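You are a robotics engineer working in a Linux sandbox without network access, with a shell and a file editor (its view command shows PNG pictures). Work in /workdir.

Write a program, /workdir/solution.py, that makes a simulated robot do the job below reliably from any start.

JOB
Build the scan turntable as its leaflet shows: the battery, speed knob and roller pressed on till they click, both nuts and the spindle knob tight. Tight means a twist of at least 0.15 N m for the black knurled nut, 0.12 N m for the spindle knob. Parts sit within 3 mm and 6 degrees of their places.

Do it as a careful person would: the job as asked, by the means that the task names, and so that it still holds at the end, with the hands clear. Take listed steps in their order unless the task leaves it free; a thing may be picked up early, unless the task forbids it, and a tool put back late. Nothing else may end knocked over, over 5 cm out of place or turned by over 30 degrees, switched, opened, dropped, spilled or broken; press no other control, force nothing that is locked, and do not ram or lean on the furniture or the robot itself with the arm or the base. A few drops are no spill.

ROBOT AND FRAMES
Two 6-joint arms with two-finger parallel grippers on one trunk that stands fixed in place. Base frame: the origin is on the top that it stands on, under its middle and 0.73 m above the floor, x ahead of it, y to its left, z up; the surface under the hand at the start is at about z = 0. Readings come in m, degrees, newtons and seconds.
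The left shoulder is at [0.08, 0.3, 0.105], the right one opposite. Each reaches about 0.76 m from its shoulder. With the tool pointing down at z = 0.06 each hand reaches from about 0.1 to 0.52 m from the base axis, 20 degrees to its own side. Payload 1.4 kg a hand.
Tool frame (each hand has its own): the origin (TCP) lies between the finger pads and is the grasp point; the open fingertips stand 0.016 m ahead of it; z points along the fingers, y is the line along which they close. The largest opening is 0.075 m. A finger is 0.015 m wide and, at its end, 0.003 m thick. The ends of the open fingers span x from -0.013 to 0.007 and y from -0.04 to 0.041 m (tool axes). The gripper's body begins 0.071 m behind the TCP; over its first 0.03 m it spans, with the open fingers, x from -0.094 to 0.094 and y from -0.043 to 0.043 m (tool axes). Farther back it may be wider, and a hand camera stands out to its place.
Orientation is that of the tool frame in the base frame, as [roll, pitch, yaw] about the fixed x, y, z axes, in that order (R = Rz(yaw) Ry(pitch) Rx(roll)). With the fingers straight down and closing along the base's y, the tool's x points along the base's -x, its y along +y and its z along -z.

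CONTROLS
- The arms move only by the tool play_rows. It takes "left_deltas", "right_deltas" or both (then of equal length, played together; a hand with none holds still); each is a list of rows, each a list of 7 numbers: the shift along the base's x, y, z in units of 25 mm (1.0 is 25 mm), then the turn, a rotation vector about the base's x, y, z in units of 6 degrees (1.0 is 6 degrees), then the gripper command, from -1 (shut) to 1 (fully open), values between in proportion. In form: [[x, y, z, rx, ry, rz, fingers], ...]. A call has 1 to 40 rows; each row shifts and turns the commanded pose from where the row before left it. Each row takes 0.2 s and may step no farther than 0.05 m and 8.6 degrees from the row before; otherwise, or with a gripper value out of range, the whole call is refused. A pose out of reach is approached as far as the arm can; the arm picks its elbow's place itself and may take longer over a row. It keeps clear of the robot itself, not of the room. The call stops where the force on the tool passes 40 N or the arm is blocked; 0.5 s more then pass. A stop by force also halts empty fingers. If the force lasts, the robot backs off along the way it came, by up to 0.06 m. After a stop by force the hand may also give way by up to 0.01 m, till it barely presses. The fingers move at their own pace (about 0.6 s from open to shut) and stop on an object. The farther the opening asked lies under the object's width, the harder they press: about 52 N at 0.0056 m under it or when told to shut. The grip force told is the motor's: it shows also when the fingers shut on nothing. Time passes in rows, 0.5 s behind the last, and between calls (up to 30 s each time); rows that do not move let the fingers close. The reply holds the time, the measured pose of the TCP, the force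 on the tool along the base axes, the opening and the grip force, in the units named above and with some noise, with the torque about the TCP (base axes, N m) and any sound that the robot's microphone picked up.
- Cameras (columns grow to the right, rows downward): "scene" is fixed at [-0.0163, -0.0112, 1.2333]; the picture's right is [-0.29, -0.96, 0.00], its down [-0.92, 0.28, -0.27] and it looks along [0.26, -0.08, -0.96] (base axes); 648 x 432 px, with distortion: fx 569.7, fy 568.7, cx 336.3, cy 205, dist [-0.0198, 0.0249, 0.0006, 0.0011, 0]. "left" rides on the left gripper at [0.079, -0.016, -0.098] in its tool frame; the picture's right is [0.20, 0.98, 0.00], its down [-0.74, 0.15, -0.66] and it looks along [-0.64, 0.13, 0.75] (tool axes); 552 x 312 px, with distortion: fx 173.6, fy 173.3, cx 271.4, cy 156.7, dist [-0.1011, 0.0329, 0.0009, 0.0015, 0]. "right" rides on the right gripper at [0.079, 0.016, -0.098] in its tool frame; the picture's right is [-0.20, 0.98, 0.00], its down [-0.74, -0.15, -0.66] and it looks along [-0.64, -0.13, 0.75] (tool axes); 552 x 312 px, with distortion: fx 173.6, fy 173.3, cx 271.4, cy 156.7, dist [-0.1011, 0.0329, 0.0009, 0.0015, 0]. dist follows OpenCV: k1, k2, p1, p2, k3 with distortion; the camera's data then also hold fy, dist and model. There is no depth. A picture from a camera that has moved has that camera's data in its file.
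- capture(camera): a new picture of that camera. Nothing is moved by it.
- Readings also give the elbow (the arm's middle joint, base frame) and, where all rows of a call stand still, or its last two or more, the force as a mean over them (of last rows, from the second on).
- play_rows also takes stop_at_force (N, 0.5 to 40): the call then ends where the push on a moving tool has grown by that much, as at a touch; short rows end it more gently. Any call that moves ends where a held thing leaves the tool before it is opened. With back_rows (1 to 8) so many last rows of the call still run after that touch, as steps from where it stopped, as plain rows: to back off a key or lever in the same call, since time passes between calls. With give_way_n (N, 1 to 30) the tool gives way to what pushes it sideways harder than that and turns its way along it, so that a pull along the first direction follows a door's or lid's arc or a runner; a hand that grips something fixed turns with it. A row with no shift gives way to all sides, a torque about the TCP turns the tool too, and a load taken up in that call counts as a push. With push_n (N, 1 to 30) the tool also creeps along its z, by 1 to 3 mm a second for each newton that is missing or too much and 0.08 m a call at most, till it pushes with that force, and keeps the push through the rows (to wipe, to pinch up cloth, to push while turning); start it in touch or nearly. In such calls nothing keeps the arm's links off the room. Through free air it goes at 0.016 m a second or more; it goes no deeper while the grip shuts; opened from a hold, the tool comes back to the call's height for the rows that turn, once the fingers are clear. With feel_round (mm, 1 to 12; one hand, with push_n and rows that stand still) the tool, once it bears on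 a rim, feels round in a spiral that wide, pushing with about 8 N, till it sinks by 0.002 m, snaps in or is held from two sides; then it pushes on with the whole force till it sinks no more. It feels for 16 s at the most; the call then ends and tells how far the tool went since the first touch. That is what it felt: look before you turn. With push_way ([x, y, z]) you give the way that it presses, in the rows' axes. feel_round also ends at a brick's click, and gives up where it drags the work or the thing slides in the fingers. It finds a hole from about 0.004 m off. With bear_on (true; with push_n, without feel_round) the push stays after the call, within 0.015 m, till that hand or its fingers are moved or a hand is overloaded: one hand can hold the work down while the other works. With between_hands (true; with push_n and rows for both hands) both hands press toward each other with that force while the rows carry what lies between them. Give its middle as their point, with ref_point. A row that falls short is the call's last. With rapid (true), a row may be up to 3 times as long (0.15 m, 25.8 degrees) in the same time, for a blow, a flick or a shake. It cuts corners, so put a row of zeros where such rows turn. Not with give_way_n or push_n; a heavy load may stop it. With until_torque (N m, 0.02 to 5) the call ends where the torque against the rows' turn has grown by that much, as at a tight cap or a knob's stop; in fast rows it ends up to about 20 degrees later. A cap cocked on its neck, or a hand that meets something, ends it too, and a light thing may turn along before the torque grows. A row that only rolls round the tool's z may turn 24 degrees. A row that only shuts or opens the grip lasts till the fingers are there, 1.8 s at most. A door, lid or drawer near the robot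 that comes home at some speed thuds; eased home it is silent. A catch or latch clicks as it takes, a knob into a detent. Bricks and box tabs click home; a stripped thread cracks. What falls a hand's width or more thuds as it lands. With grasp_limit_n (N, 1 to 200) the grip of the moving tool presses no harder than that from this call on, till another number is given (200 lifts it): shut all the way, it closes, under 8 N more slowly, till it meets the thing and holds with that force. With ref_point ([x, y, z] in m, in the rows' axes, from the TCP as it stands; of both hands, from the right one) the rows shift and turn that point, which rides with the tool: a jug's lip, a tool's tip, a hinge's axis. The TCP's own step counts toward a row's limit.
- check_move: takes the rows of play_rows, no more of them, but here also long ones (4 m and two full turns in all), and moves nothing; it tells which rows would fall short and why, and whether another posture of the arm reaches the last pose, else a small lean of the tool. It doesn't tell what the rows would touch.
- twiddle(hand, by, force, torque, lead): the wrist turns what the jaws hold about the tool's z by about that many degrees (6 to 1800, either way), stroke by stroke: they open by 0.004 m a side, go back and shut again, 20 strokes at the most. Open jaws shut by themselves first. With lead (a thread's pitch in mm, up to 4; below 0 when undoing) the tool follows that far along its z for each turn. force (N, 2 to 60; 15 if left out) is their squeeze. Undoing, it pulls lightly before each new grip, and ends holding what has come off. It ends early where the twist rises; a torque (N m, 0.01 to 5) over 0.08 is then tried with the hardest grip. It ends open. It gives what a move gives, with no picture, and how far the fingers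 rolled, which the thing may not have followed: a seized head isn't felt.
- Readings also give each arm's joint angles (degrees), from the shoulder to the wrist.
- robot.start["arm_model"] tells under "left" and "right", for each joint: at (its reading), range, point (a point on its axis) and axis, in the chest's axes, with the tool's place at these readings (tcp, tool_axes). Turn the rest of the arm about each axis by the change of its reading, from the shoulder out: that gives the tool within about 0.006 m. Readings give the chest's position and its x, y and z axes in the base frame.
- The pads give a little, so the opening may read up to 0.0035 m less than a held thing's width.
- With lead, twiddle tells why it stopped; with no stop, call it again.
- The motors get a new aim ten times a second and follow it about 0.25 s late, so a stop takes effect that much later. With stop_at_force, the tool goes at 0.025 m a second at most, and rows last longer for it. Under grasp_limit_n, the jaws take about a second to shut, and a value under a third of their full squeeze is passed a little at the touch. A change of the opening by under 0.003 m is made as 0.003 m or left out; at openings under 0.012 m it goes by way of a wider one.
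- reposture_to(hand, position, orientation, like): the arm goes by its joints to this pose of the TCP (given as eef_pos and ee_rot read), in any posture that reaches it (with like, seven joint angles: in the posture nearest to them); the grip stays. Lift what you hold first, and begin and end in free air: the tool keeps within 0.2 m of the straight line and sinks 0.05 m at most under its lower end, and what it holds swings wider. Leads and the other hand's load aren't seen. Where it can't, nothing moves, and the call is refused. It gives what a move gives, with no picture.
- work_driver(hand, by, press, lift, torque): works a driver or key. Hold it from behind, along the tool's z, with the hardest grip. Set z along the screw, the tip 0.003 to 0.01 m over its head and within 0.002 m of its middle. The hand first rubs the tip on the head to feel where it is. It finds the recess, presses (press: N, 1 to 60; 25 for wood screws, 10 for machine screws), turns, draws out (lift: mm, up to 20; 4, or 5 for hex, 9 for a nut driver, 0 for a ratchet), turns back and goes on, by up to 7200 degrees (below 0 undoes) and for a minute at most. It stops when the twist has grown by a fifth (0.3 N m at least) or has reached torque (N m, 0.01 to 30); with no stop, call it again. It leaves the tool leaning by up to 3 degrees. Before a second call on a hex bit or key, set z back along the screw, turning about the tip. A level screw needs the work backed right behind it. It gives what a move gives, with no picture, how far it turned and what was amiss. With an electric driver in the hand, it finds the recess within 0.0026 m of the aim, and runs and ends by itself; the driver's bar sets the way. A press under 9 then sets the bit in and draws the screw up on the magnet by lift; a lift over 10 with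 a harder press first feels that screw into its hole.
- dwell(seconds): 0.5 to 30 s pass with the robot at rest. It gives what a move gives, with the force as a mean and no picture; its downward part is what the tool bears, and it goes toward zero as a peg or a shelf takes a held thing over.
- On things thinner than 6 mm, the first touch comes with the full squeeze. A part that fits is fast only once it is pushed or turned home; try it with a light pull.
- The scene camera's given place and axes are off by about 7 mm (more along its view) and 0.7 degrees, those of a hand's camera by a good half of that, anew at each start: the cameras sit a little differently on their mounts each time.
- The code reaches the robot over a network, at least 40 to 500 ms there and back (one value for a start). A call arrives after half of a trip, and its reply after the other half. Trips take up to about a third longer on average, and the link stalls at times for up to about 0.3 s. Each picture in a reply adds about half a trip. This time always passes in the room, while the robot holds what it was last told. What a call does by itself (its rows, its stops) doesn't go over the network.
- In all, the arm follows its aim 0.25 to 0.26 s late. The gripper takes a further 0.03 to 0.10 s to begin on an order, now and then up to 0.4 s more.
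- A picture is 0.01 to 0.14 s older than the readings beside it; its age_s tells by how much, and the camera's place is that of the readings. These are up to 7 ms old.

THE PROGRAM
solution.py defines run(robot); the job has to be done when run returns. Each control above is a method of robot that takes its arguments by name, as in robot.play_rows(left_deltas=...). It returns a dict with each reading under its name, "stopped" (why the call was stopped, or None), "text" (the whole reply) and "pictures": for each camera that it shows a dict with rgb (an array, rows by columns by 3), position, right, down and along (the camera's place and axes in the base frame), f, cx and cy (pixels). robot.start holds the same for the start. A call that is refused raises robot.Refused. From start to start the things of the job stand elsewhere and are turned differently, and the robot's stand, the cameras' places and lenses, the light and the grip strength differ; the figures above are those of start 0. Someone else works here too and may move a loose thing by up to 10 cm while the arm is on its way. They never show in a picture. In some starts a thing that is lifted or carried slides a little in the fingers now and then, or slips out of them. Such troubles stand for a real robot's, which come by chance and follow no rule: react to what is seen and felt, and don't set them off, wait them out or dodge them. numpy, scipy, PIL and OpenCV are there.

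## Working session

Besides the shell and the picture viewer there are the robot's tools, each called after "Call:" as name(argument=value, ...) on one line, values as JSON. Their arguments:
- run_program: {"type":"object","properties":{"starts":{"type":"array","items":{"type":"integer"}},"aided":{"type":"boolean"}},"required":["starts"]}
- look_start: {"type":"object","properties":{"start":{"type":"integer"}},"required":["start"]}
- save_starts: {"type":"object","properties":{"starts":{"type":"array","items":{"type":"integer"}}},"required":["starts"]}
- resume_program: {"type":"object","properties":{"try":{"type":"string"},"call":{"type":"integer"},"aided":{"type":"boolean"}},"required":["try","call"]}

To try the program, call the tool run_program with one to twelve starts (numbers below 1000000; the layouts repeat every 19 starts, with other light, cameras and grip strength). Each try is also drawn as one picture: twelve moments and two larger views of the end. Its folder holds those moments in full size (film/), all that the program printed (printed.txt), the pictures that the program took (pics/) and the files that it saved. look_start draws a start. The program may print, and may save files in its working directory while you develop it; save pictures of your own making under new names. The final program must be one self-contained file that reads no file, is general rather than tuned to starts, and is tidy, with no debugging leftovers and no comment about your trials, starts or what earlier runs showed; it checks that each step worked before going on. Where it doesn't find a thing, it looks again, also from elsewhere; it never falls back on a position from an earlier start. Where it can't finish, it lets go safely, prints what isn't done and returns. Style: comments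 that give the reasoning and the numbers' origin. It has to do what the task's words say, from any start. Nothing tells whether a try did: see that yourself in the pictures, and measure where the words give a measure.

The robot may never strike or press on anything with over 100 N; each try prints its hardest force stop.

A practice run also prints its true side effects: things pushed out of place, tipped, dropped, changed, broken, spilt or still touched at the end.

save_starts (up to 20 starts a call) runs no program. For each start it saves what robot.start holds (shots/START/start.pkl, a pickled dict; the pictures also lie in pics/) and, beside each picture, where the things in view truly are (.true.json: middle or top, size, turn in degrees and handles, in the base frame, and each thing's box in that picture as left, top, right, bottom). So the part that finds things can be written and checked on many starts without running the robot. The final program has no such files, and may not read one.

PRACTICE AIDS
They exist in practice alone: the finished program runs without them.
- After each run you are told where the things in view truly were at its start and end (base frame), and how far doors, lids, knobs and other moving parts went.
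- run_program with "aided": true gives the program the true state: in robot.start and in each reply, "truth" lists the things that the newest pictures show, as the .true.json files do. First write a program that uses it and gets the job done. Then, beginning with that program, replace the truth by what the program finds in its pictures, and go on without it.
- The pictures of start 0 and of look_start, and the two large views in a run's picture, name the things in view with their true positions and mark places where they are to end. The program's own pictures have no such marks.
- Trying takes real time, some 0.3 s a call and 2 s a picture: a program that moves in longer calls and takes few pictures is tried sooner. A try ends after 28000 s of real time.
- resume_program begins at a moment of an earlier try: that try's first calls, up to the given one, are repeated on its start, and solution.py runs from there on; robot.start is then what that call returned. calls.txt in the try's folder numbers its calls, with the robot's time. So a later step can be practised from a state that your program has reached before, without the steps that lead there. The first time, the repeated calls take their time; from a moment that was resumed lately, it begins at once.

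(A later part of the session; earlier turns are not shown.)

```bash
cd /workdir/dev; wc -l src/*; cat src/a_head.py; cat src/b_shapes.py; cat src/c_kit.py
```

```text
   128 src/a_head.py
   174 src/b_shapes.py
    97 src/c_kit.py
   169 src/d_view.py
   168 src/e_kin.py
   142 src/e_scan.py
   289 src/f_arm.py
    79 src/g_calib.py
   229 src/h_table.py
   124 src/i_plan.py
   302 src/j_hand.py
   338 src/k_job.py
  2239 total
"""Builds the scan turntable as its leaflet shows."""

import copy
import itertools

import cv2
import numpy as np
from scipy import ndimage
from scipy.optimize import least_squares
from scipy.spatial.transform import Rotation

MM = 0.001
DEG = np.pi / 180
UP = np.array([0.0, 0.0, 1.0])
RANDOM = np.random.default_rng(0)


class Setback(Exception):
    """Something did not go as planned; the step has to be taken up anew."""


# ---------------------------------------------------------------------------
# Poses: 4 x 4 matrices; all helpers also take stacks of them.
# ---------------------------------------------------------------------------

def turn(vector):
    """Rotation matrix of a rotation vector."""
    vector = np.asarray(vector, float)
    flat = Rotation.from_rotvec(vector.reshape(-1, 3)).as_matrix()
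    return flat.reshape(vector.shape[:-1] + (3, 3))


def turn_vector(matrix):
    """Rotation vector of a rotation matrix."""
    flat = Rotation.from_matrix(matrix.reshape(-1, 3, 3)).as_rotvec()
    return flat.reshape(matrix.shape[:-1])


def about(axis, angle):
    """Rotation about the x, y or z axis (0, 1, 2)."""
    return turn(np.asarray(angle, float)[..., None] * np.eye(3)[axis])


def pose(position=(0, 0, 0), rotation=np.eye(3)):
    position = np.asarray(position, float)
    out = np.zeros(np.broadcast_shapes(position.shape[:-1], rotation.shape[:-2]) + (4, 4))
    out[..., :3, :3], out[..., :3, 3], out[..., 3, 3] = rotation, position, 1
    return out


def standing(x, y, yaw=0.0, z=0.0):
    """Pose of an upright thing."""
    return pose(np.stack(np.broadcast_arrays(x, y, z), -1), about(2, yaw))


def inverse(t):
    back = np.swapaxes(t[..., :3, :3], -1, -2)
    return pose(-(back @ t[..., :3, 3:])[..., 0], back)


def carry(t, points):
    """Points (n x 3) taken through a pose, or through each pose of a stack."""
    return points @ np.swapaxes(t[..., :3, :3], -1, -2) + t[..., None, :3, 3]


def shifted(t, shift):
    return pose(t[..., :3, 3] + shift, t[..., :3, :3])


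def raised(t, height):
    return shifted(t, np.asarray(height)[..., None] * UP)


def nudged(t, step):
    """The pose shifted by step[:3] and turned about its own origin by step[3:]."""
    return pose(t[..., :3, 3] + step[..., :3], turn(step[..., 3:]) @ t[..., :3, :3])


def gap(a, b):
    """The step that nudges pose b into pose a."""
    spin = turn_vector(a[..., :3, :3] @ np.swapaxes(b[..., :3, :3], -1, -2))
    return np.concatenate([a[..., :3, 3] - b[..., :3, 3], spin], -1)


def yaw_of(t):
    return np.arctan2(t[..., 1, 0], t[..., 0, 0])


def levelled(t, z=0.0):
    """The upright pose at this height that is nearest to a pose."""
    return standing(*t[:2, 3], yaw_of(t), z)


def lean_of(t):
    """Angle between a pose's z axis and the vertical."""
    return np.arccos(np.clip(t[..., 2, 2], -1, 1))


def wrapped(angle, period=2 * np.pi):
    return (angle + period / 2) % period - period / 2


def length(v):
    return np.linalg.norm(v, axis=-1)


def unit(v):
    return v / (length(v)[..., None] + 1e-12)


def lever(arm):
    """Matrix that turns a step about one point into the same step about a point `arm` from it."""
    out = np.eye(6)
    out[:3, 3:] = np.cross(np.eye(3), arm).T
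    return out


def spread(shift, spin, axes=np.eye(3), arm=np.zeros(3)):
    """Covariance of a step, from the standard deviations of a shift along and a turn about these
    axes; the step is taken about a point `arm` from the middle of that turn."""
    root = lever(arm) @ np.kron(np.eye(2), axes) * np.r_[np.broadcast_to(shift, 3), np.broadcast_to(spin, 3)]
    return root @ root.T


def from_line(points, start, end):
    """Distances of points from the straight piece between two others."""
    off, run = points - start[..., None, :], (end - start)[..., None, :]
    return length(off - np.clip((off * run).sum(-1) / ((run * run).sum(-1) + 1e-12), 0, 1)[..., None] * run)


# ---------------------------------------------------------------------------
# Shapes.  A thing's frame has its origin in the middle of its foot, z up.
# Solids are given in mm.  An edge's sign tells which side of it is brighter
# (+1 outside, -1 inside, 0 either).
# ---------------------------------------------------------------------------

def circle_edge(x, y, radius, z, sign, pitch):
    angle = np.linspace(0, 2 * np.pi, max(8, 4 * round(np.pi / 2 * radius / pitch)), endpoint=False)
    c, s, zero = np.cos(angle), np.sin(angle), 0 * angle
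    return np.c_[x + radius * c, y + radius * s, zero + z, -s, c, zero, zero + sign]


def line_edge(start, end, sign, pitch):
    """Rows of point, direction and sign along a straight edge."""
    start, run = np.array(start), np.subtract(end, start)
    count = max(1, round(length(run) / pitch))
    share = (np.arange(count)[:, None] + 0.5) / count
    return np.c_[start + share * run, np.tile(np.r_[unit(run), sign], (count, 1))]


def slab_span(start, run, low, high):
    """Where along rays they enter and leave the space between two parallel planes."""
    a, b = (low - start) / run, (high - start) / run
    return np.minimum(a, b), np.maximum(a, b)


SKIN = 0.4 * MM  # Solids are shrunk by this for sight lines, so that they don't hide their own edges.


class Cylinder:
    def __init__(self, radius, low, high, colour, at=(0, 0), sign=0):
        self.radius, self.low, self.high = radius * MM, low * MM, high * MM
        self.at, self.colour, self.sign = np.array(at) * MM, colour, sign

    def hides(self, points, run):
        enter, leave = slab_span(points[:, 2], run[:, 2], self.low + SKIN, self.high - SKIN)
        enter, leave = np.maximum(enter, 0), np.minimum(leave, 1)
        off, flat = points[:, :2] - self.at, run[:, :2]
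        nearest = np.clip(-(off * flat).sum(1) / (flat * flat).sum(1), enter, leave)
        return (enter < leave) & (length(off + nearest[:, None] * flat) < self.radius - SKIN)

    def edges(self, eye, pitch):
        out = [circle_edge(*self.at, self.radius, self.high, self.sign, pitch),
               circle_edge(*self.at, self.radius, self.low, 0, pitch)]
        way = eye[:2] - self.at
        half = np.arccos(min(1, self.radius / length(way)))
        for angle in np.arctan2(way[1], way[0]) + np.array([-half, half]):
            foot = self.at + self.radius * np.array([np.cos(angle), np.sin(angle)])
            out.append(line_edge([*foot, self.low], [*foot, self.high], 0, pitch))
        return out

    def surface(self, pitch):
        levels = np.linspace(self.low, self.high, 2 + int((self.high - self.low) / (3 * pitch)))
        return np.vstack([circle_edge(*self.at, self.radius, z, 0, pitch)[:, :3] for z in levels])


class Box:
    def __init__(self, size, low, high, colour, sign=0):
        self.low_corner, self.high_corner = np.r_[-np.array(size) / 2, low] * MM, np.r_[np.array(size) / 2, high] * MM
        self.colour, self.sign = colour, sign

    def hides(self, points, run):
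        enter, leave = slab_span(points, run, self.low_corner + SKIN, self.high_corner - SKIN)
        return np.maximum(enter.max(1), 0) < np.minimum(leave.min(1), 1)

    def edges(self, eye, pitch):
        """With a sign, only the outline is given: between its own faces the contrast is poor."""
        (x0, y0, z0), (x1, y1, z1) = self.low_corner, self.high_corner
        corners = np.array([[x0, y0], [x1, y0], [x1, y1], [x0, y1]])
        out = []
        for a, b in zip(corners, np.roll(corners, -1, 0)):
            facing = (eye[:2] - a) @ [b[1] - a[1], a[0] - b[0]] > 0
            if facing:
                out.append(line_edge([*a, z0], [*b, z0], self.sign, pitch))
            if not (facing and self.sign):
                out.append(line_edge([*a, z1], [*b, z1], self.sign, pitch))
            out.append(line_edge([*a, z0], [*a, z1], 0, pitch))
        return out

    def surface(self, pitch):
        axes = [np.linspace(a, b, 2 + int((b - a) / (2 * pitch))) for a, b in zip(self.low_corner, self.high_corner)]
        grid = np.stack(np.meshgrid(*axes, indexing='ij'), -1)
        return np.vstack([side.reshape(-1, 3) for side in (grid[0], grid[-1], grid[:, 0], grid[:, -1])])


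class Ball:
    def __init__(self, radius, z, colour):
        self.radius, self.middle, self.colour = radius * MM, z * MM * UP, colour

    def hides(self, points, run):
        off = points - self.middle
        nearest = np.clip(-(off * run).sum(1) / (run * run).sum(1), 0, 1)
        return length(off + nearest[:, None] * run) < self.radius - SKIN

    def edges(self, eye, pitch):
        way = unit(eye - self.middle)
        across = unit(np.cross(UP + 1e-6, way))
        axes = np.array([across, np.cross(way, across), way])
        rim = circle_edge(0, 0, self.radius, 0, 0, pitch)
        return [np.c_[rim[:, :3] @ axes + self.middle, rim[:, 3:6] @ axes, rim[:, 6]]]

    def surface(self, pitch):
        angles = np.arange(pitch / 2, np.pi * self.radius, pitch) / self.radius
        return np.vstack([circle_edge(0, 0, self.radius * np.sin(a), self.radius * np.cos(a), 0, pitch)[:, :3]
                          for a in angles]) + self.middle


class Shape:
    """Solids, and the edges of holes and rims on their tops: rings (x, y, radius, z, sign) and
    frames (x, y, length, width, z, sign).  `patches` are flat solids that only lend their colour."""

    def __init__(self, solids, rings=(), frames=(), patches=(), pitch=1.5):
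        self.solids, self.pitch = solids, pitch * MM
        holes = [Cylinder(radius, z, z, 'hole', (x, y)) for x, y, radius, z, sign in rings if sign > 0]
        self.patches = [(patch.surface(4 * MM), patch.colour) for patch in [*patches, *holes]]
        self.marks = [circle_edge(*np.multiply(ring[:4], MM), ring[4], self.pitch) for ring in rings]
        for x, y, a, b, z, sign in frames:
            corners = (np.array([[-a, -b, 0], [a, -b, 0], [a, b, 0], [-a, b, 0]]) / 2 + [x, y, z]) * MM
            self.marks += [line_edge(p, q, sign, self.pitch) for p, q in zip(corners, np.roll(corners, -1, 0))]
        self.pieces = [solid.surface(4 * MM) for solid in solids]  # Points on each solid's sides.
        self.hull = np.vstack(self.pieces)
        self.height = self.hull[:, 2].max()
        self.radius = length(self.hull[:, :2]).max()
        self.middle = UP * self.height / 2

    def hides(self, points, eye):
        run = eye - points
        run = np.where(np.abs(run) < 1e-9, 1e-9, run)
        return np.any([solid.hides(points, run) for solid in self.solids], 0)

    def edges(self, eye):
        """The edge points that can be seen from `eye`.  A side that mirrors its surroundings shows none."""
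        plain = [solid for solid in self.solids if solid.colour != 'mirror']
        rows = np.vstack(self.marks + [edge for solid in plain for edge in solid.edges(eye, self.pitch)])
        return rows[~self.hides(rows[:, :3], eye)]


class Thing:
    """A shape that stands somewhere."""

    def __init__(self, shape, place):
        self.shape, self.pose = shape, place

    @property
    def pieces(self):
        return [carry(self.pose, piece) for piece in self.shape.pieces]

    def hides(self, points, eye):
        back = inverse(self.pose)
        return self.shape.hides(carry(back, points), carry(back, eye[None])[0])

    def edges(self, eye):
        rows = self.shape.edges(carry(inverse(self.pose), eye[None])[0])
        return np.c_[carry(self.pose, rows[:, :3]), rows[:, 3:6] @ self.pose[:3, :3].T, rows[:, 6]]


class Assembly:
    """Several things that are seen as one shape."""

    def __init__(self, things):
        self.things = list(things)

    @property
    def pieces(self):
        return [piece for thing in self.things for piece in thing.pieces]

    def hides(self, points, eye):
        return np.any([thing.hides(points, eye) for thing in self.things], 0)

    def edges(self, eye):
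        rows = np.vstack([thing.edges(eye) for thing in self.things])
        return rows[~self.hides(rows[:, :3], eye)]


# ---------------------------------------------------------------------------
# The kit.  Sizes were measured by fitting these shapes to close pictures from all sides.
# ---------------------------------------------------------------------------

def thirds(radius, middle=0.0):
    return [(middle + radius * np.cos(a), radius * np.sin(a)) for a in np.radians([0, 120, 240])]


# Places on the base plate, whose x runs from the battery's end to the turntable's (mm).
FRAME, PINS, MOTOR_RING, AXLE, SPINDLE = (-88.6, 38), (-88.8, -34.5), (-29.6, 0), (1.2, 0), (52, 0)
STUDS = [(-29.6, -43.1), (-29.6, 43.1)]
POST_RINGS = thirds(48.2, SPINDLE[0])
PLATE = 13.5


def stepped_pin(at, *steps):
    """A pin on the plate, from the radius and the top of each of its steps."""
    lows = [PLATE] + [top for _, top in steps]
    return [Cylinder(radius, low, top, 'metal', at=at) for (radius, top), low in zip(steps, lows)]


BASE = Shape(
    [Box((250, 140), 2.7, PLATE, 'dark', sign=1), Cylinder(17.3, PLATE, 25.2, 'metal', at=MOTOR_RING, sign=-1)]
    + [Cylinder(2.2, PLATE, 21, 'yellow', at=(PINS[0] + x, PINS[1]), sign=-1) for x in (-14, 14)]
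    + [Cylinder(13.3, PLATE, 25.1, 'metal', at=at, sign=-1) for at in POST_RINGS]
    + [solid for at in STUDS for solid in stepped_pin(at, (6.4, 58), (2.7, 76.8))]
    + stepped_pin(AXLE, (6.7, 43.4), (3.9, 61.3)) + stepped_pin(SPINDLE, (9.1, 43.6), (5, 87.6), (2.4, 97.2)),
    rings=[(*MOTOR_RING, 14.1, 25.2, 1)] + [(*at, 9.3, 25.1, 1) for at in POST_RINGS],
    frames=[(*FRAME, 61.2, 39.5, 18.7, -1), (*FRAME, 53.4, 31.9, 18.7, 1)], pitch=3)


class Kind(Shape):
    """A kind of part.  It is gripped `level` above its foot, across one of its `widths` (along
    its y and, if there are two, along its x), or anyhow if the grip is `round`.  Turned by
    `period` degrees it is the same."""

    def __init__(self, name, solids, level, widths, round=True, period=15, **marks):
        super().__init__(solids, **marks)
        self.name, self.level, self.period = name, level * MM, period
        self.grips = {yaw: widths[0] * MM for yaw in range(0, 360, 15)} if round else {
            yaw + half: width * MM for yaw, width in zip((0, 90), widths) for half in (0, 180) if width}
        # The turns in which it is looked for; a long thing takes finer ones.
        self.upright = standing(0, 0, np.arange(0, period, 15 if self.radius > 0.04 else 30) * DEG)


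CONTROLLER = Kind('speed controller', [Box((45.7, 35.6), 0.6, 17.5, 'blue'), Cylinder(5.7, 17.5, 20.4, 'metal'),
                                       Cylinder(2.8, 20.4, 30.3, 'metal')], 12.5, (36, 46), round=False, period=180)
BATTERY = Kind('battery', [Box((51.4, 29.4), 0.8, 19, 'green')], 15.5, (30, 52), round=False, period=180,
               patches=[Box((42, 15), 19, 19, 'print')])
MOTOR = Kind('motor', [Cylinder(13.1, 0, 12.1, 'mirror'), Cylinder(13.2, 12.1, 23.3, 'copper'),
                       Cylinder(13.2, 23.3, 26.5, 'metal'), Cylinder(1.9, 26.5, 37.9, 'metal')], 24, (26,))
SPEED_KNOB = Kind('speed knob', [Cylinder(9.8, 0.5, 14.5, 'white')], 9, (20,))
ROLLER = Kind('roller', [Cylinder(7.9, 0.4, 11.8, 'orange')], 9, (16,))
IDLER = Kind('idler', [Cylinder(22.2, 0.8, 11.8, 'black')], 9, (44,),
             rings=[(0, 0, 17.3, 11.8, -1), (0, 0, 5, 11.8, 1)], patches=[Cylinder(17.3, 11.8, 11.8, 'yellow')])
DRUM = Kind('drum', [Cylinder(28.2, 1, 12.1, 'white'), Cylinder(16.1, 12.1, 22.1, 'white')], 20.5, (32,),
            rings=[(0, 0, 5.6, 22.1, 1)])
POST = Kind('ball post', [Cylinder(8.85, 0.3, 44.1, 'dark'), Ball(5.45, 46.9, 'chrome')], 33, (18,))
BRIDGE = Kind('bridge', [Box((25.8, 110.3), 0, 10.1, 'red')], 8.5, (0, 26), round=False, period=180,
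              rings=[(0, y, 4.1, 10.1, 1) for _, y in STUDS])
NUT = Kind('nut', [Cylinder(7, 0, 4, 'black'), Cylinder(10.9, 4, 15.8, 'black')], 12, (22,), rings=[(0, 0, 3.1, 15.8, 1)])
BOSSES = thirds(48)
PLATTER = Kind('platter', [Cylinder(64, 0.5, 6, 'grey'), Cylinder(15, 6, 22, 'grey')]
               + [Cylinder(7.8, 6, 15.3, 'grey', at=at) for at in BOSSES], 17.5, (30,), period=120,
               rings=[(0, 0, 5.6, 22, 1)] + [(*at, 4.3, 15.3, 1) for at in BOSSES])
SPINDLE_KNOB = Kind('spindle knob', [Cylinder(16.7, 0.5, 14, 'mirror'), Cylinder(16.5, 14, 15, 'metal')], 9, (33,))
PEG = Kind('marker peg', [Cylinder(3.8, 0.2, 9, 'blue'), Cylinder(6.25, 9, 31, 'blue'), Ball(7.75, 36.1, 'white')], 27, (15,))


class Step:
    """A part and its place, `at` (mm) on the base or on the part that is its `host`.  Heights are
    of the part's foot above the table: it meets nothing above `top`, is reckoned at `rim` when it
    bears on the pin or the hole's mouth, goes in from up to `play` off, and ends at `seat`.  Some
    go in by only a short `lead` before they have to be pressed or screwed."""

    def __init__(self, kind, at, top, rim, seat, play, finish=None, host=None, lead=0):
        self.kind, self.at, self.finish, self.host = kind, np.array(at) * MM, finish, host
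        self.top, self.rim, self.seat, self.play, self.lead = np.array([top, rim, seat, play, lead]) * MM


# The leaflet's steps, in its order.
STEPS = [Step(CONTROLLER, PINS, 22, 21.2, 14, 0.9),
         Step(BATTERY, FRAME, 19, 17.2, 14, 1.3, 'click', lead=3),
         Step(MOTOR, MOTOR_RING, 25.5, 23.5, 14, 1.5),
         Step(SPEED_KNOB, (0, 0), 45, 44, 35, 0.9, 'click', CONTROLLER),
         Step(ROLLER, (0, 0), 53, 52, 44, 0.9, 'click', MOTOR),
         Step(IDLER, AXLE, 61.5, 60.4, 44, 1.1),
         Step(DRUM, SPINDLE, 97, 87, 44, 1.3),
         *[Step(POST, at, 25.5, 23.9, 14, 1.2) for at in POST_RINGS],
         Step(BRIDGE, MOTOR_RING, 77, 75.8, 58, 1.5),
         *[Step(NUT, at, 77, 76.3, 68, 1.5, 'screw', lead=2.8) for at in STUDS],
         Step(PLATTER, SPINDLE, 97, 87, 66, 1.3),
         Step(SPINDLE_KNOB, SPINDLE, 97, 96.7, 89.5, 1.5, 'screw', lead=2),
         *[Step(PEG, at, 81.5, 79.6, 72, 1.0, host=PLATTER) for at in BOSSES]]
KINDS = list(dict.fromkeys(step.kind for step in STEPS))
```

```bash
cd /workdir/dev; cat src/k_job.py
```

```text
# ---------------------------------------------------------------------------
# The job.
# ---------------------------------------------------------------------------

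OVER_PARTS = 0.085  # With the TCP this high, the fingers pass over any loose part, wherever it is.


class Job:
    def __init__(self, robot):
        self.robot, self.arms = robot, [Arm(robot, side) for side in ('left', 'right')]
        self.table, self.done = Table(self.arms), 0
        self.hold = self.thread = None  # The part that is being carried, or else screwed down.
        self.scene_error = np.eye(4)  # From where the scene camera is said to be to where it is.

    # Getting about.

    def travel(self, arm, goal):
        """Takes an arm to these joint angles, with the other one parked."""
        for other in self.arms:
            if other is not arm:
                self.park(other)
        self.cross(arm, goal)

    def cross(self, arm, goal):
        if not arm.reaches(goal, 0):
            raise Setback(f'the {arm.side} arm cannot reach there')
        load = self.hold.load if self.hold and self.hold.arm is arm else np.zeros((0, 3))
        floor = OVER_PARTS + np.max(-load @ arm.tool[2, :3] - 0.02, initial=0)
        way, lack = arm.route(self.table.terrain(arm), goal, load, floor)
        if lack > 3 * MM: say('route lacks', round(lack * 1e3))  # DEV
        if lack > 0.02:
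            raise Setback(f'the {arm.side} arm has no clear way')
        arm.bias = arm.bias * np.exp(-length(goal - arm.goal) / (45 * DEG))  # It holds only near where it was learnt.
        arm.follow(way, 0.8 if len(load) else 1.0)

    def park(self, arm):
        if length(arm.goal - PARKED) > 5 * DEG:
            self.cross(arm, PARKED)

    # Looking.

    def overlook(self):
        """A picture of the scene camera, with the arms out of its way."""
        for arm in self.arms:
            self.park(arm)
        view = View(self.robot.capture(camera='scene')['pictures']['scene'])
        view.pose = self.scene_error @ view.told
        return view

    def outlooks(self):
        """Pictures of the table by the hands, as each raised arm swings over it."""
        for arm in self.arms:
            for swing in 0, 25, 50:
                arm.follow(np.radians([swing, 0, 80, 85, 90, 0]), 1.0)
                yield arm.look()
            arm.follow(PARKED, 1.0)

    def locate_base(self, overview):
        for view in itertools.chain([overview], self.outlooks()):
            base = find_base(self.table.scan(view, with_build=True), Assembly(self.table.fitted))
            if base is not None:
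                self.table.base = base
                return
        raise Setback('the base is nowhere to be seen')

    def vantages(self, arm, target, distances, margin):
        """Postures, in random order and above all loose parts, from which a hand looks down at a point."""
        terrain = self.table.terrain(arm, [block((0, 600), (-700, 700), (0, 55))])
        postures, cameras = arm.vantages(terrain, target, distances, margin)
        return RANDOM.permutation(postures[unit(cameras[:, :3, 3] - target)[:, 2] > 0.5])

    def peer(self, target):
        """A picture of a point by the nearer hand that can see it, or None."""
        for arm in sorted(self.arms, key=lambda arm: length(arm.link.points[0] - target)):
            for joints in self.vantages(arm, target, (0.16, 0.2, 0.25), 0.015)[:25]:
                eye = (arm.link.forward(joints) @ arm.mount)[:3, 3]
                if not self.table.build.hides(target[None], eye)[0] and arm.admits(joints, arm.span):
                    self.travel(arm, joints)
                    return arm.look()

    def calibrate(self):
        """Has each hand look at the base from the postures that tell most about the arm's errors."""
        calibration = Calibration(self.arms, self.table.base)
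        for arm in self.arms:
            seen = 0
            for _ in range(14):
                # Until the first pictures are in, the hand may be 2 cm from where it is reckoned.
                distances, margin = ((0.25, 0.29, 0.33), 0.03) if seen < 2 else ((0.18, 0.23, 0.29), 0.015)
                postures = self.vantages(arm, raised(self.table.base, 0.03)[:3, 3], distances, margin)[:60]
                postures = sorted(postures, key=lambda joints: -calibration.gain(arm, joints))
                self.travel(arm, next((joints for joints in postures if arm.admits(joints, arm.span)), PARKED))
                seen += calibration.learn(arm.look())
                self.table.base = calibration.base()
                if seen == 8:
                    break
            else:
                raise Setback(f'the {arm.side} hand does not recognise the base')

    def get_bearings(self):
        """Finds the base and the fixtures, and calibrates the arms and then the scene camera on the base."""
        view = self.overlook()
        self.locate_base(view)
        first = self.table.base
        self.table.chart(view)
        self.calibrate()
        view, base = self.overlook(), self.table.base
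        # The scene camera's given pose is off by about 7 mm and 0.7 degrees.
        fit = search_fit(view, BASE, base, spread(8 * MM, 0.7 * DEG, arm=base[:3, 3] - view.eye))
        note('scene', match=fit.match, pose=fit.pose, first=first, base=base)  # DEV
        if fit.match < 0.55 or length(np.subtract(*view.project(np.array([fit.pose, first])[:, :3, 3]))) > 4:
            raise Setback('the base was moved during calibration')
        self.scene_error = base @ inverse(fit.pose)
        view.pose = self.scene_error @ view.told
        self.table.chart(view)

    def survey(self, kind):
        """Brings the table up to date, and hunts with the hands for a part of this kind if none shows."""
        table, view = self.table, self.overlook()
        if Fit(table.scan(view, with_build=True).view, table.build.shape, table.base, spread(2 * MM, 0.5 * DEG)).match < 0.45:
            self.locate_base(view)
        table.take_stock(view)
        for target in table.hiding_places(kind):
            view = self.peer(target)
            if view:
                table.examine(view, target)
        if not table.parts(kind):
            raise Setback(f'no loose {kind.name} is to be seen')

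    # Handling.

    def pick(self, move):
        arm, part, kind, table = move.arm, move.part, move.part.shape, self.table
        arm.span, rise = min(WIDEST, move.width + SPARE), headroom(kind, part.pose)
        self.travel(arm, arm.lifted(arm.link.inverse(raised(part.pose @ move.grip, rise)), OVER_PARTS))
        arm.learn()
        table.examine(arm.look(), part.pose[:3, 3])
        if part not in table.parts(kind) or part.worth < SURE:
            raise Setback(f'the {kind.name} is not where it was seen')
        if not np.isfinite(tool_costs(arm, table.terrain(arm), (part.pose @ move.grip)[None], arm.span, rise, 2 * MM)[0]):
            raise Setback(f'there is no room for this grip on the {kind.name}')
        arm.slide(raised(part.pose @ move.grip, rise))
        drift = np.zeros(3)
        for _ in range(3):
            drift = arm.land(raised(part.pose @ move.grip, 0.5 * MM), drift)
            # The second view comes from another side, and so mends the first one's error in depth.
            view = arm.look()
            fit = search_fit(view, kind, part.pose, part.doubt + spread(0.7 * MM, 0.2 * DEG), table.around(part))
            note('low', kind=kind, cam=view.pose, tool=arm.tool, w=arm.opening, pose=fit.pose, guess=part.pose, match=fit.match)  # DEV
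            if fit.match < 0.4:
                raise Setback(f'the {kind.name} is not between the fingers')
            off, part.pose = length(gap(fit.pose, part.pose)[:2]), fit.pose
            if off < 2 * MM:
                break
        arm.set_fingers(0)
        # The pads give by up to 3.5 mm.
        if not -4.5 * MM < arm.opening - move.width < 2.5 * MM:
            arm.set_fingers(move.width + SPARE)
            raise Setback(f'the fingers did not close on the {kind.name}')
        self.hold = Hold(arm, part)
        table.loose.remove(part)
        arm.rise(15 * MM)
        if not self.hold.measure([table.build]):
            raise Setback(f'the {kind.name} is not in the fingers as it should be')

    def bring(self, place, height=0.0):
        """Takes the held part to this pose, or above it if the TCP is to be at this height."""
        arm = self.hold.arm
        self.travel(arm, arm.lifted(arm.link.inverse(place @ inverse(self.hold.grip)), height))
        self.hold.check()

    def let_go(self):
        hold, arm, self.hold = self.hold, self.hold.arm, None
        clear = headroom(hold.kind, hold.thing.pose)
        arm.relax()
        arm.set_fingers(hold.width + 12 * MM)
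        arm.rise(clear)

    def set_down(self, place):
        arm = self.hold.arm
        self.bring(raised(place, 20 * MM))
        arm.learn()
        self.hold.measure([self.table.build])
        arm.slide(raised(place, 2 * MM) @ inverse(self.hold.grip))
        for _ in range(4):
            if arm.held_up < 4 * MM:
                arm.slide(raised(arm.sent, -4 * MM))
        self.table.loose.append(Sighting(self.hold.kind, levelled(self.hold.thing.pose), quality=SURE))
        self.let_go()

    def insert(self, step, turn):
        hold, table = self.hold, self.table
        for attempt, tries in enumerate((8, 16)):
            if attempt:  # The part may have shifted in the fingers.
                self.bring(raised(hold.origin, 20 * MM))
                hold.measure([table.build])
            above = lambda: raised(table.base @ table.place(step, turn), step.top - step.seat + 10 * MM)
            # A first look from above all pins tells whether the base is still where it was.
            self.bring(above(), 0.15)
            table.sight_base(hold.arm.look(), step, hold.thing)
            self.bring(above())
            hold.arm.learn()
            insertion = Insertion(table, hold, step, turn)
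            if (attempt or not insertion.in_doubt) and insertion.run(tries):
                return
        raise Setback(f'the {hold.kind.name} does not go into its place')

    def inspect(self, arm, step, place):
        """Looks whether a part sits in its place: with the hand that has left it, and in doubt from elsewhere."""
        for attempt in range(3):
            top = raised(self.table.base @ place, step.kind.height)[:3, 3]
            view = self.peer(top) if attempt else arm.look()
            if not view:
                continue
            base = self.table.sight_base(view, step, Thing(step.kind, self.table.base @ place))
            others = [Thing(Assembly(self.table.fitted), base)]
            seated = Fit(view, step.kind, base @ place, spread(0.6 * MM, 1 * DEG), others)
            astray = search_fit(view, step.kind, base @ place, spread(6 * MM, 3 * DEG), others)
            note('inspect', kind=step.kind, cam=view.pose, tool=view.arm.tool, w=view.arm.opening, pose=seated.pose, off=gap(astray.pose, base @ place), match=seated.match, m1=astray.match, count=seated.count, place=place)  # DEV
            if seated.match > max(0.45, astray.match - 0.12):
                return True
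        if astray.match > 0.55:
            self.table.loose.append(Sighting(step.kind, astray.pose))
        return False

    def fit(self, step, turn):
        arm = self.hold.arm
        self.insert(step, turn)
        if step.finish == 'screw':
            self.thread, self.hold = Tightening(self.table, self.hold, step, turn), None
            return self.tighten()
        self.let_go()
        place = self.table.place(step, turn)
        if 'snap' not in arm.sounds and not self.inspect(arm, step, place):
            raise Setback(f'the {step.kind.name} does not sit in its place')
        self.table.fitted.append(Thing(step.kind, place))

    def return_to_thread(self, variety):
        """After a setback, takes a hand back over the part that was being screwed down."""
        thread = self.thread
        thread.use(*plan_twist(self.table, self.arms, thread.step, variety))
        arm, tool = thread.arm, thread.tools(0.0)
        arm.span, above = thread.hold.width + SPARE, arm.lifted(arm.link.inverse(tool), tool[2, 3] + 20 * MM)
        self.travel(arm, above)
        if not self.inspect(arm, thread.step, thread.place):
            self.thread = None
            raise Setback(f'the {thread.step.kind.name} has come off its thread')
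        self.travel(arm, above)
        thread.sight()

    def tighten(self):
        thread = self.thread
        tight = thread.run()
        self.thread, self.hold = None, thread.hold
        if not tight:
            raise Setback(f'the {thread.step.kind.name} is not on its thread')
        self.let_go()
        self.table.fitted.append(Thing(thread.step.kind, self.table.place(thread.step)))

    def put_back(self):
        """Sets the held part down where it came from, or else on the nearest bare spot."""
        arm, hold = self.hold.arm, self.hold
        arm.rise(hold.kind.height + 0.03)
        terrain, origin = self.table.terrain(arm), hold.origin[:3, 3]
        spots = [origin] * int(origin[2] < 5 * MM) + self.table.bare_spots(terrain, hold.kind, origin)
        for spot in spots:
            places = standing(*spot[:2], yaw_of(hold.origin) + YAWS * DEG)
            costs = tool_costs(arm, terrain, places @ inverse(hold.grip), hold.width + 12 * MM, 0.025)
            if costs.min() < 9:
                return self.set_down(places[np.argmin(costs)])
        raise Setback(f'there is no room to set the {hold.kind.name} down')

    def recover(self):
        """Sets down what is still held, and brings the hands clear."""
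        if self.hold and not self.hold.lost:
            self.put_back()
        self.hold = None
        for arm in self.arms:
            if length(arm.goal - PARKED) > 5 * DEG:
                arm.relax()
                arm.set_fingers(max(arm.span, arm.opening + 10 * MM))
                arm.rise(0.03)
                self.park(arm)

    def persist(self, action, tries):
        """Runs an action till it gives True, with the count of the setbacks so far as its argument."""
        setbacks, tidy = 0, True
        for _ in range(tries):
            try:
                if not tidy:
                    self.recover()
                tidy = True
                if action(setbacks):
                    return
            except (Setback, self.robot.Refused) as setback:
                print(f'Trying anew: {setback}.')
                note('setback', text=str(setback), tb=traceback.format_exc())  # DEV
                setbacks, tidy = setbacks + 1, False
        raise Setback('there were too many setbacks')

    def advance(self, step, setbacks):
        """Makes one move for a step; tells whether that completed it."""
        if self.thread:
            self.return_to_thread(0.4 * setbacks)
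            self.tighten()
            return True
        self.survey(step.kind)
        move = plan_move(self.table, self.arms, step, 0.4 * setbacks)
        note('move', kind=step.kind, arm=move.arm.side, cost=move.cost, spot=move.spot, grip=move.grip, turn=move.turn, pose=move.part.pose)  # DEV
        self.pick(move)
        if move.spot is None:
            self.fit(step, move.turn)
        else:
            self.set_down(pose(move.spot, about(2, move.turn)))
        return move.spot is None

    def prepare(self):
        for arm in self.arms:
            arm.follow([arm.lifted(arm.joints, 0.22), PARKED], 1.0)
        self.persist(lambda setbacks: self.get_bearings() or True, 3)

    def work(self, step):
        self.persist(lambda setbacks: self.advance(step, setbacks), 12)

    def run(self):
        try:
            self.prepare()
            for step in STEPS:
                self.work(step)
                self.done += 1
        except Setback as setback:
            print(f'Giving up: {setback}.  Not fitted:', ', '.join(step.kind.name for step in STEPS[self.done:]) + '.')
        self.persist(lambda setbacks: self.recover() or True, 3)


def run(robot):
    Job(robot).run()
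```

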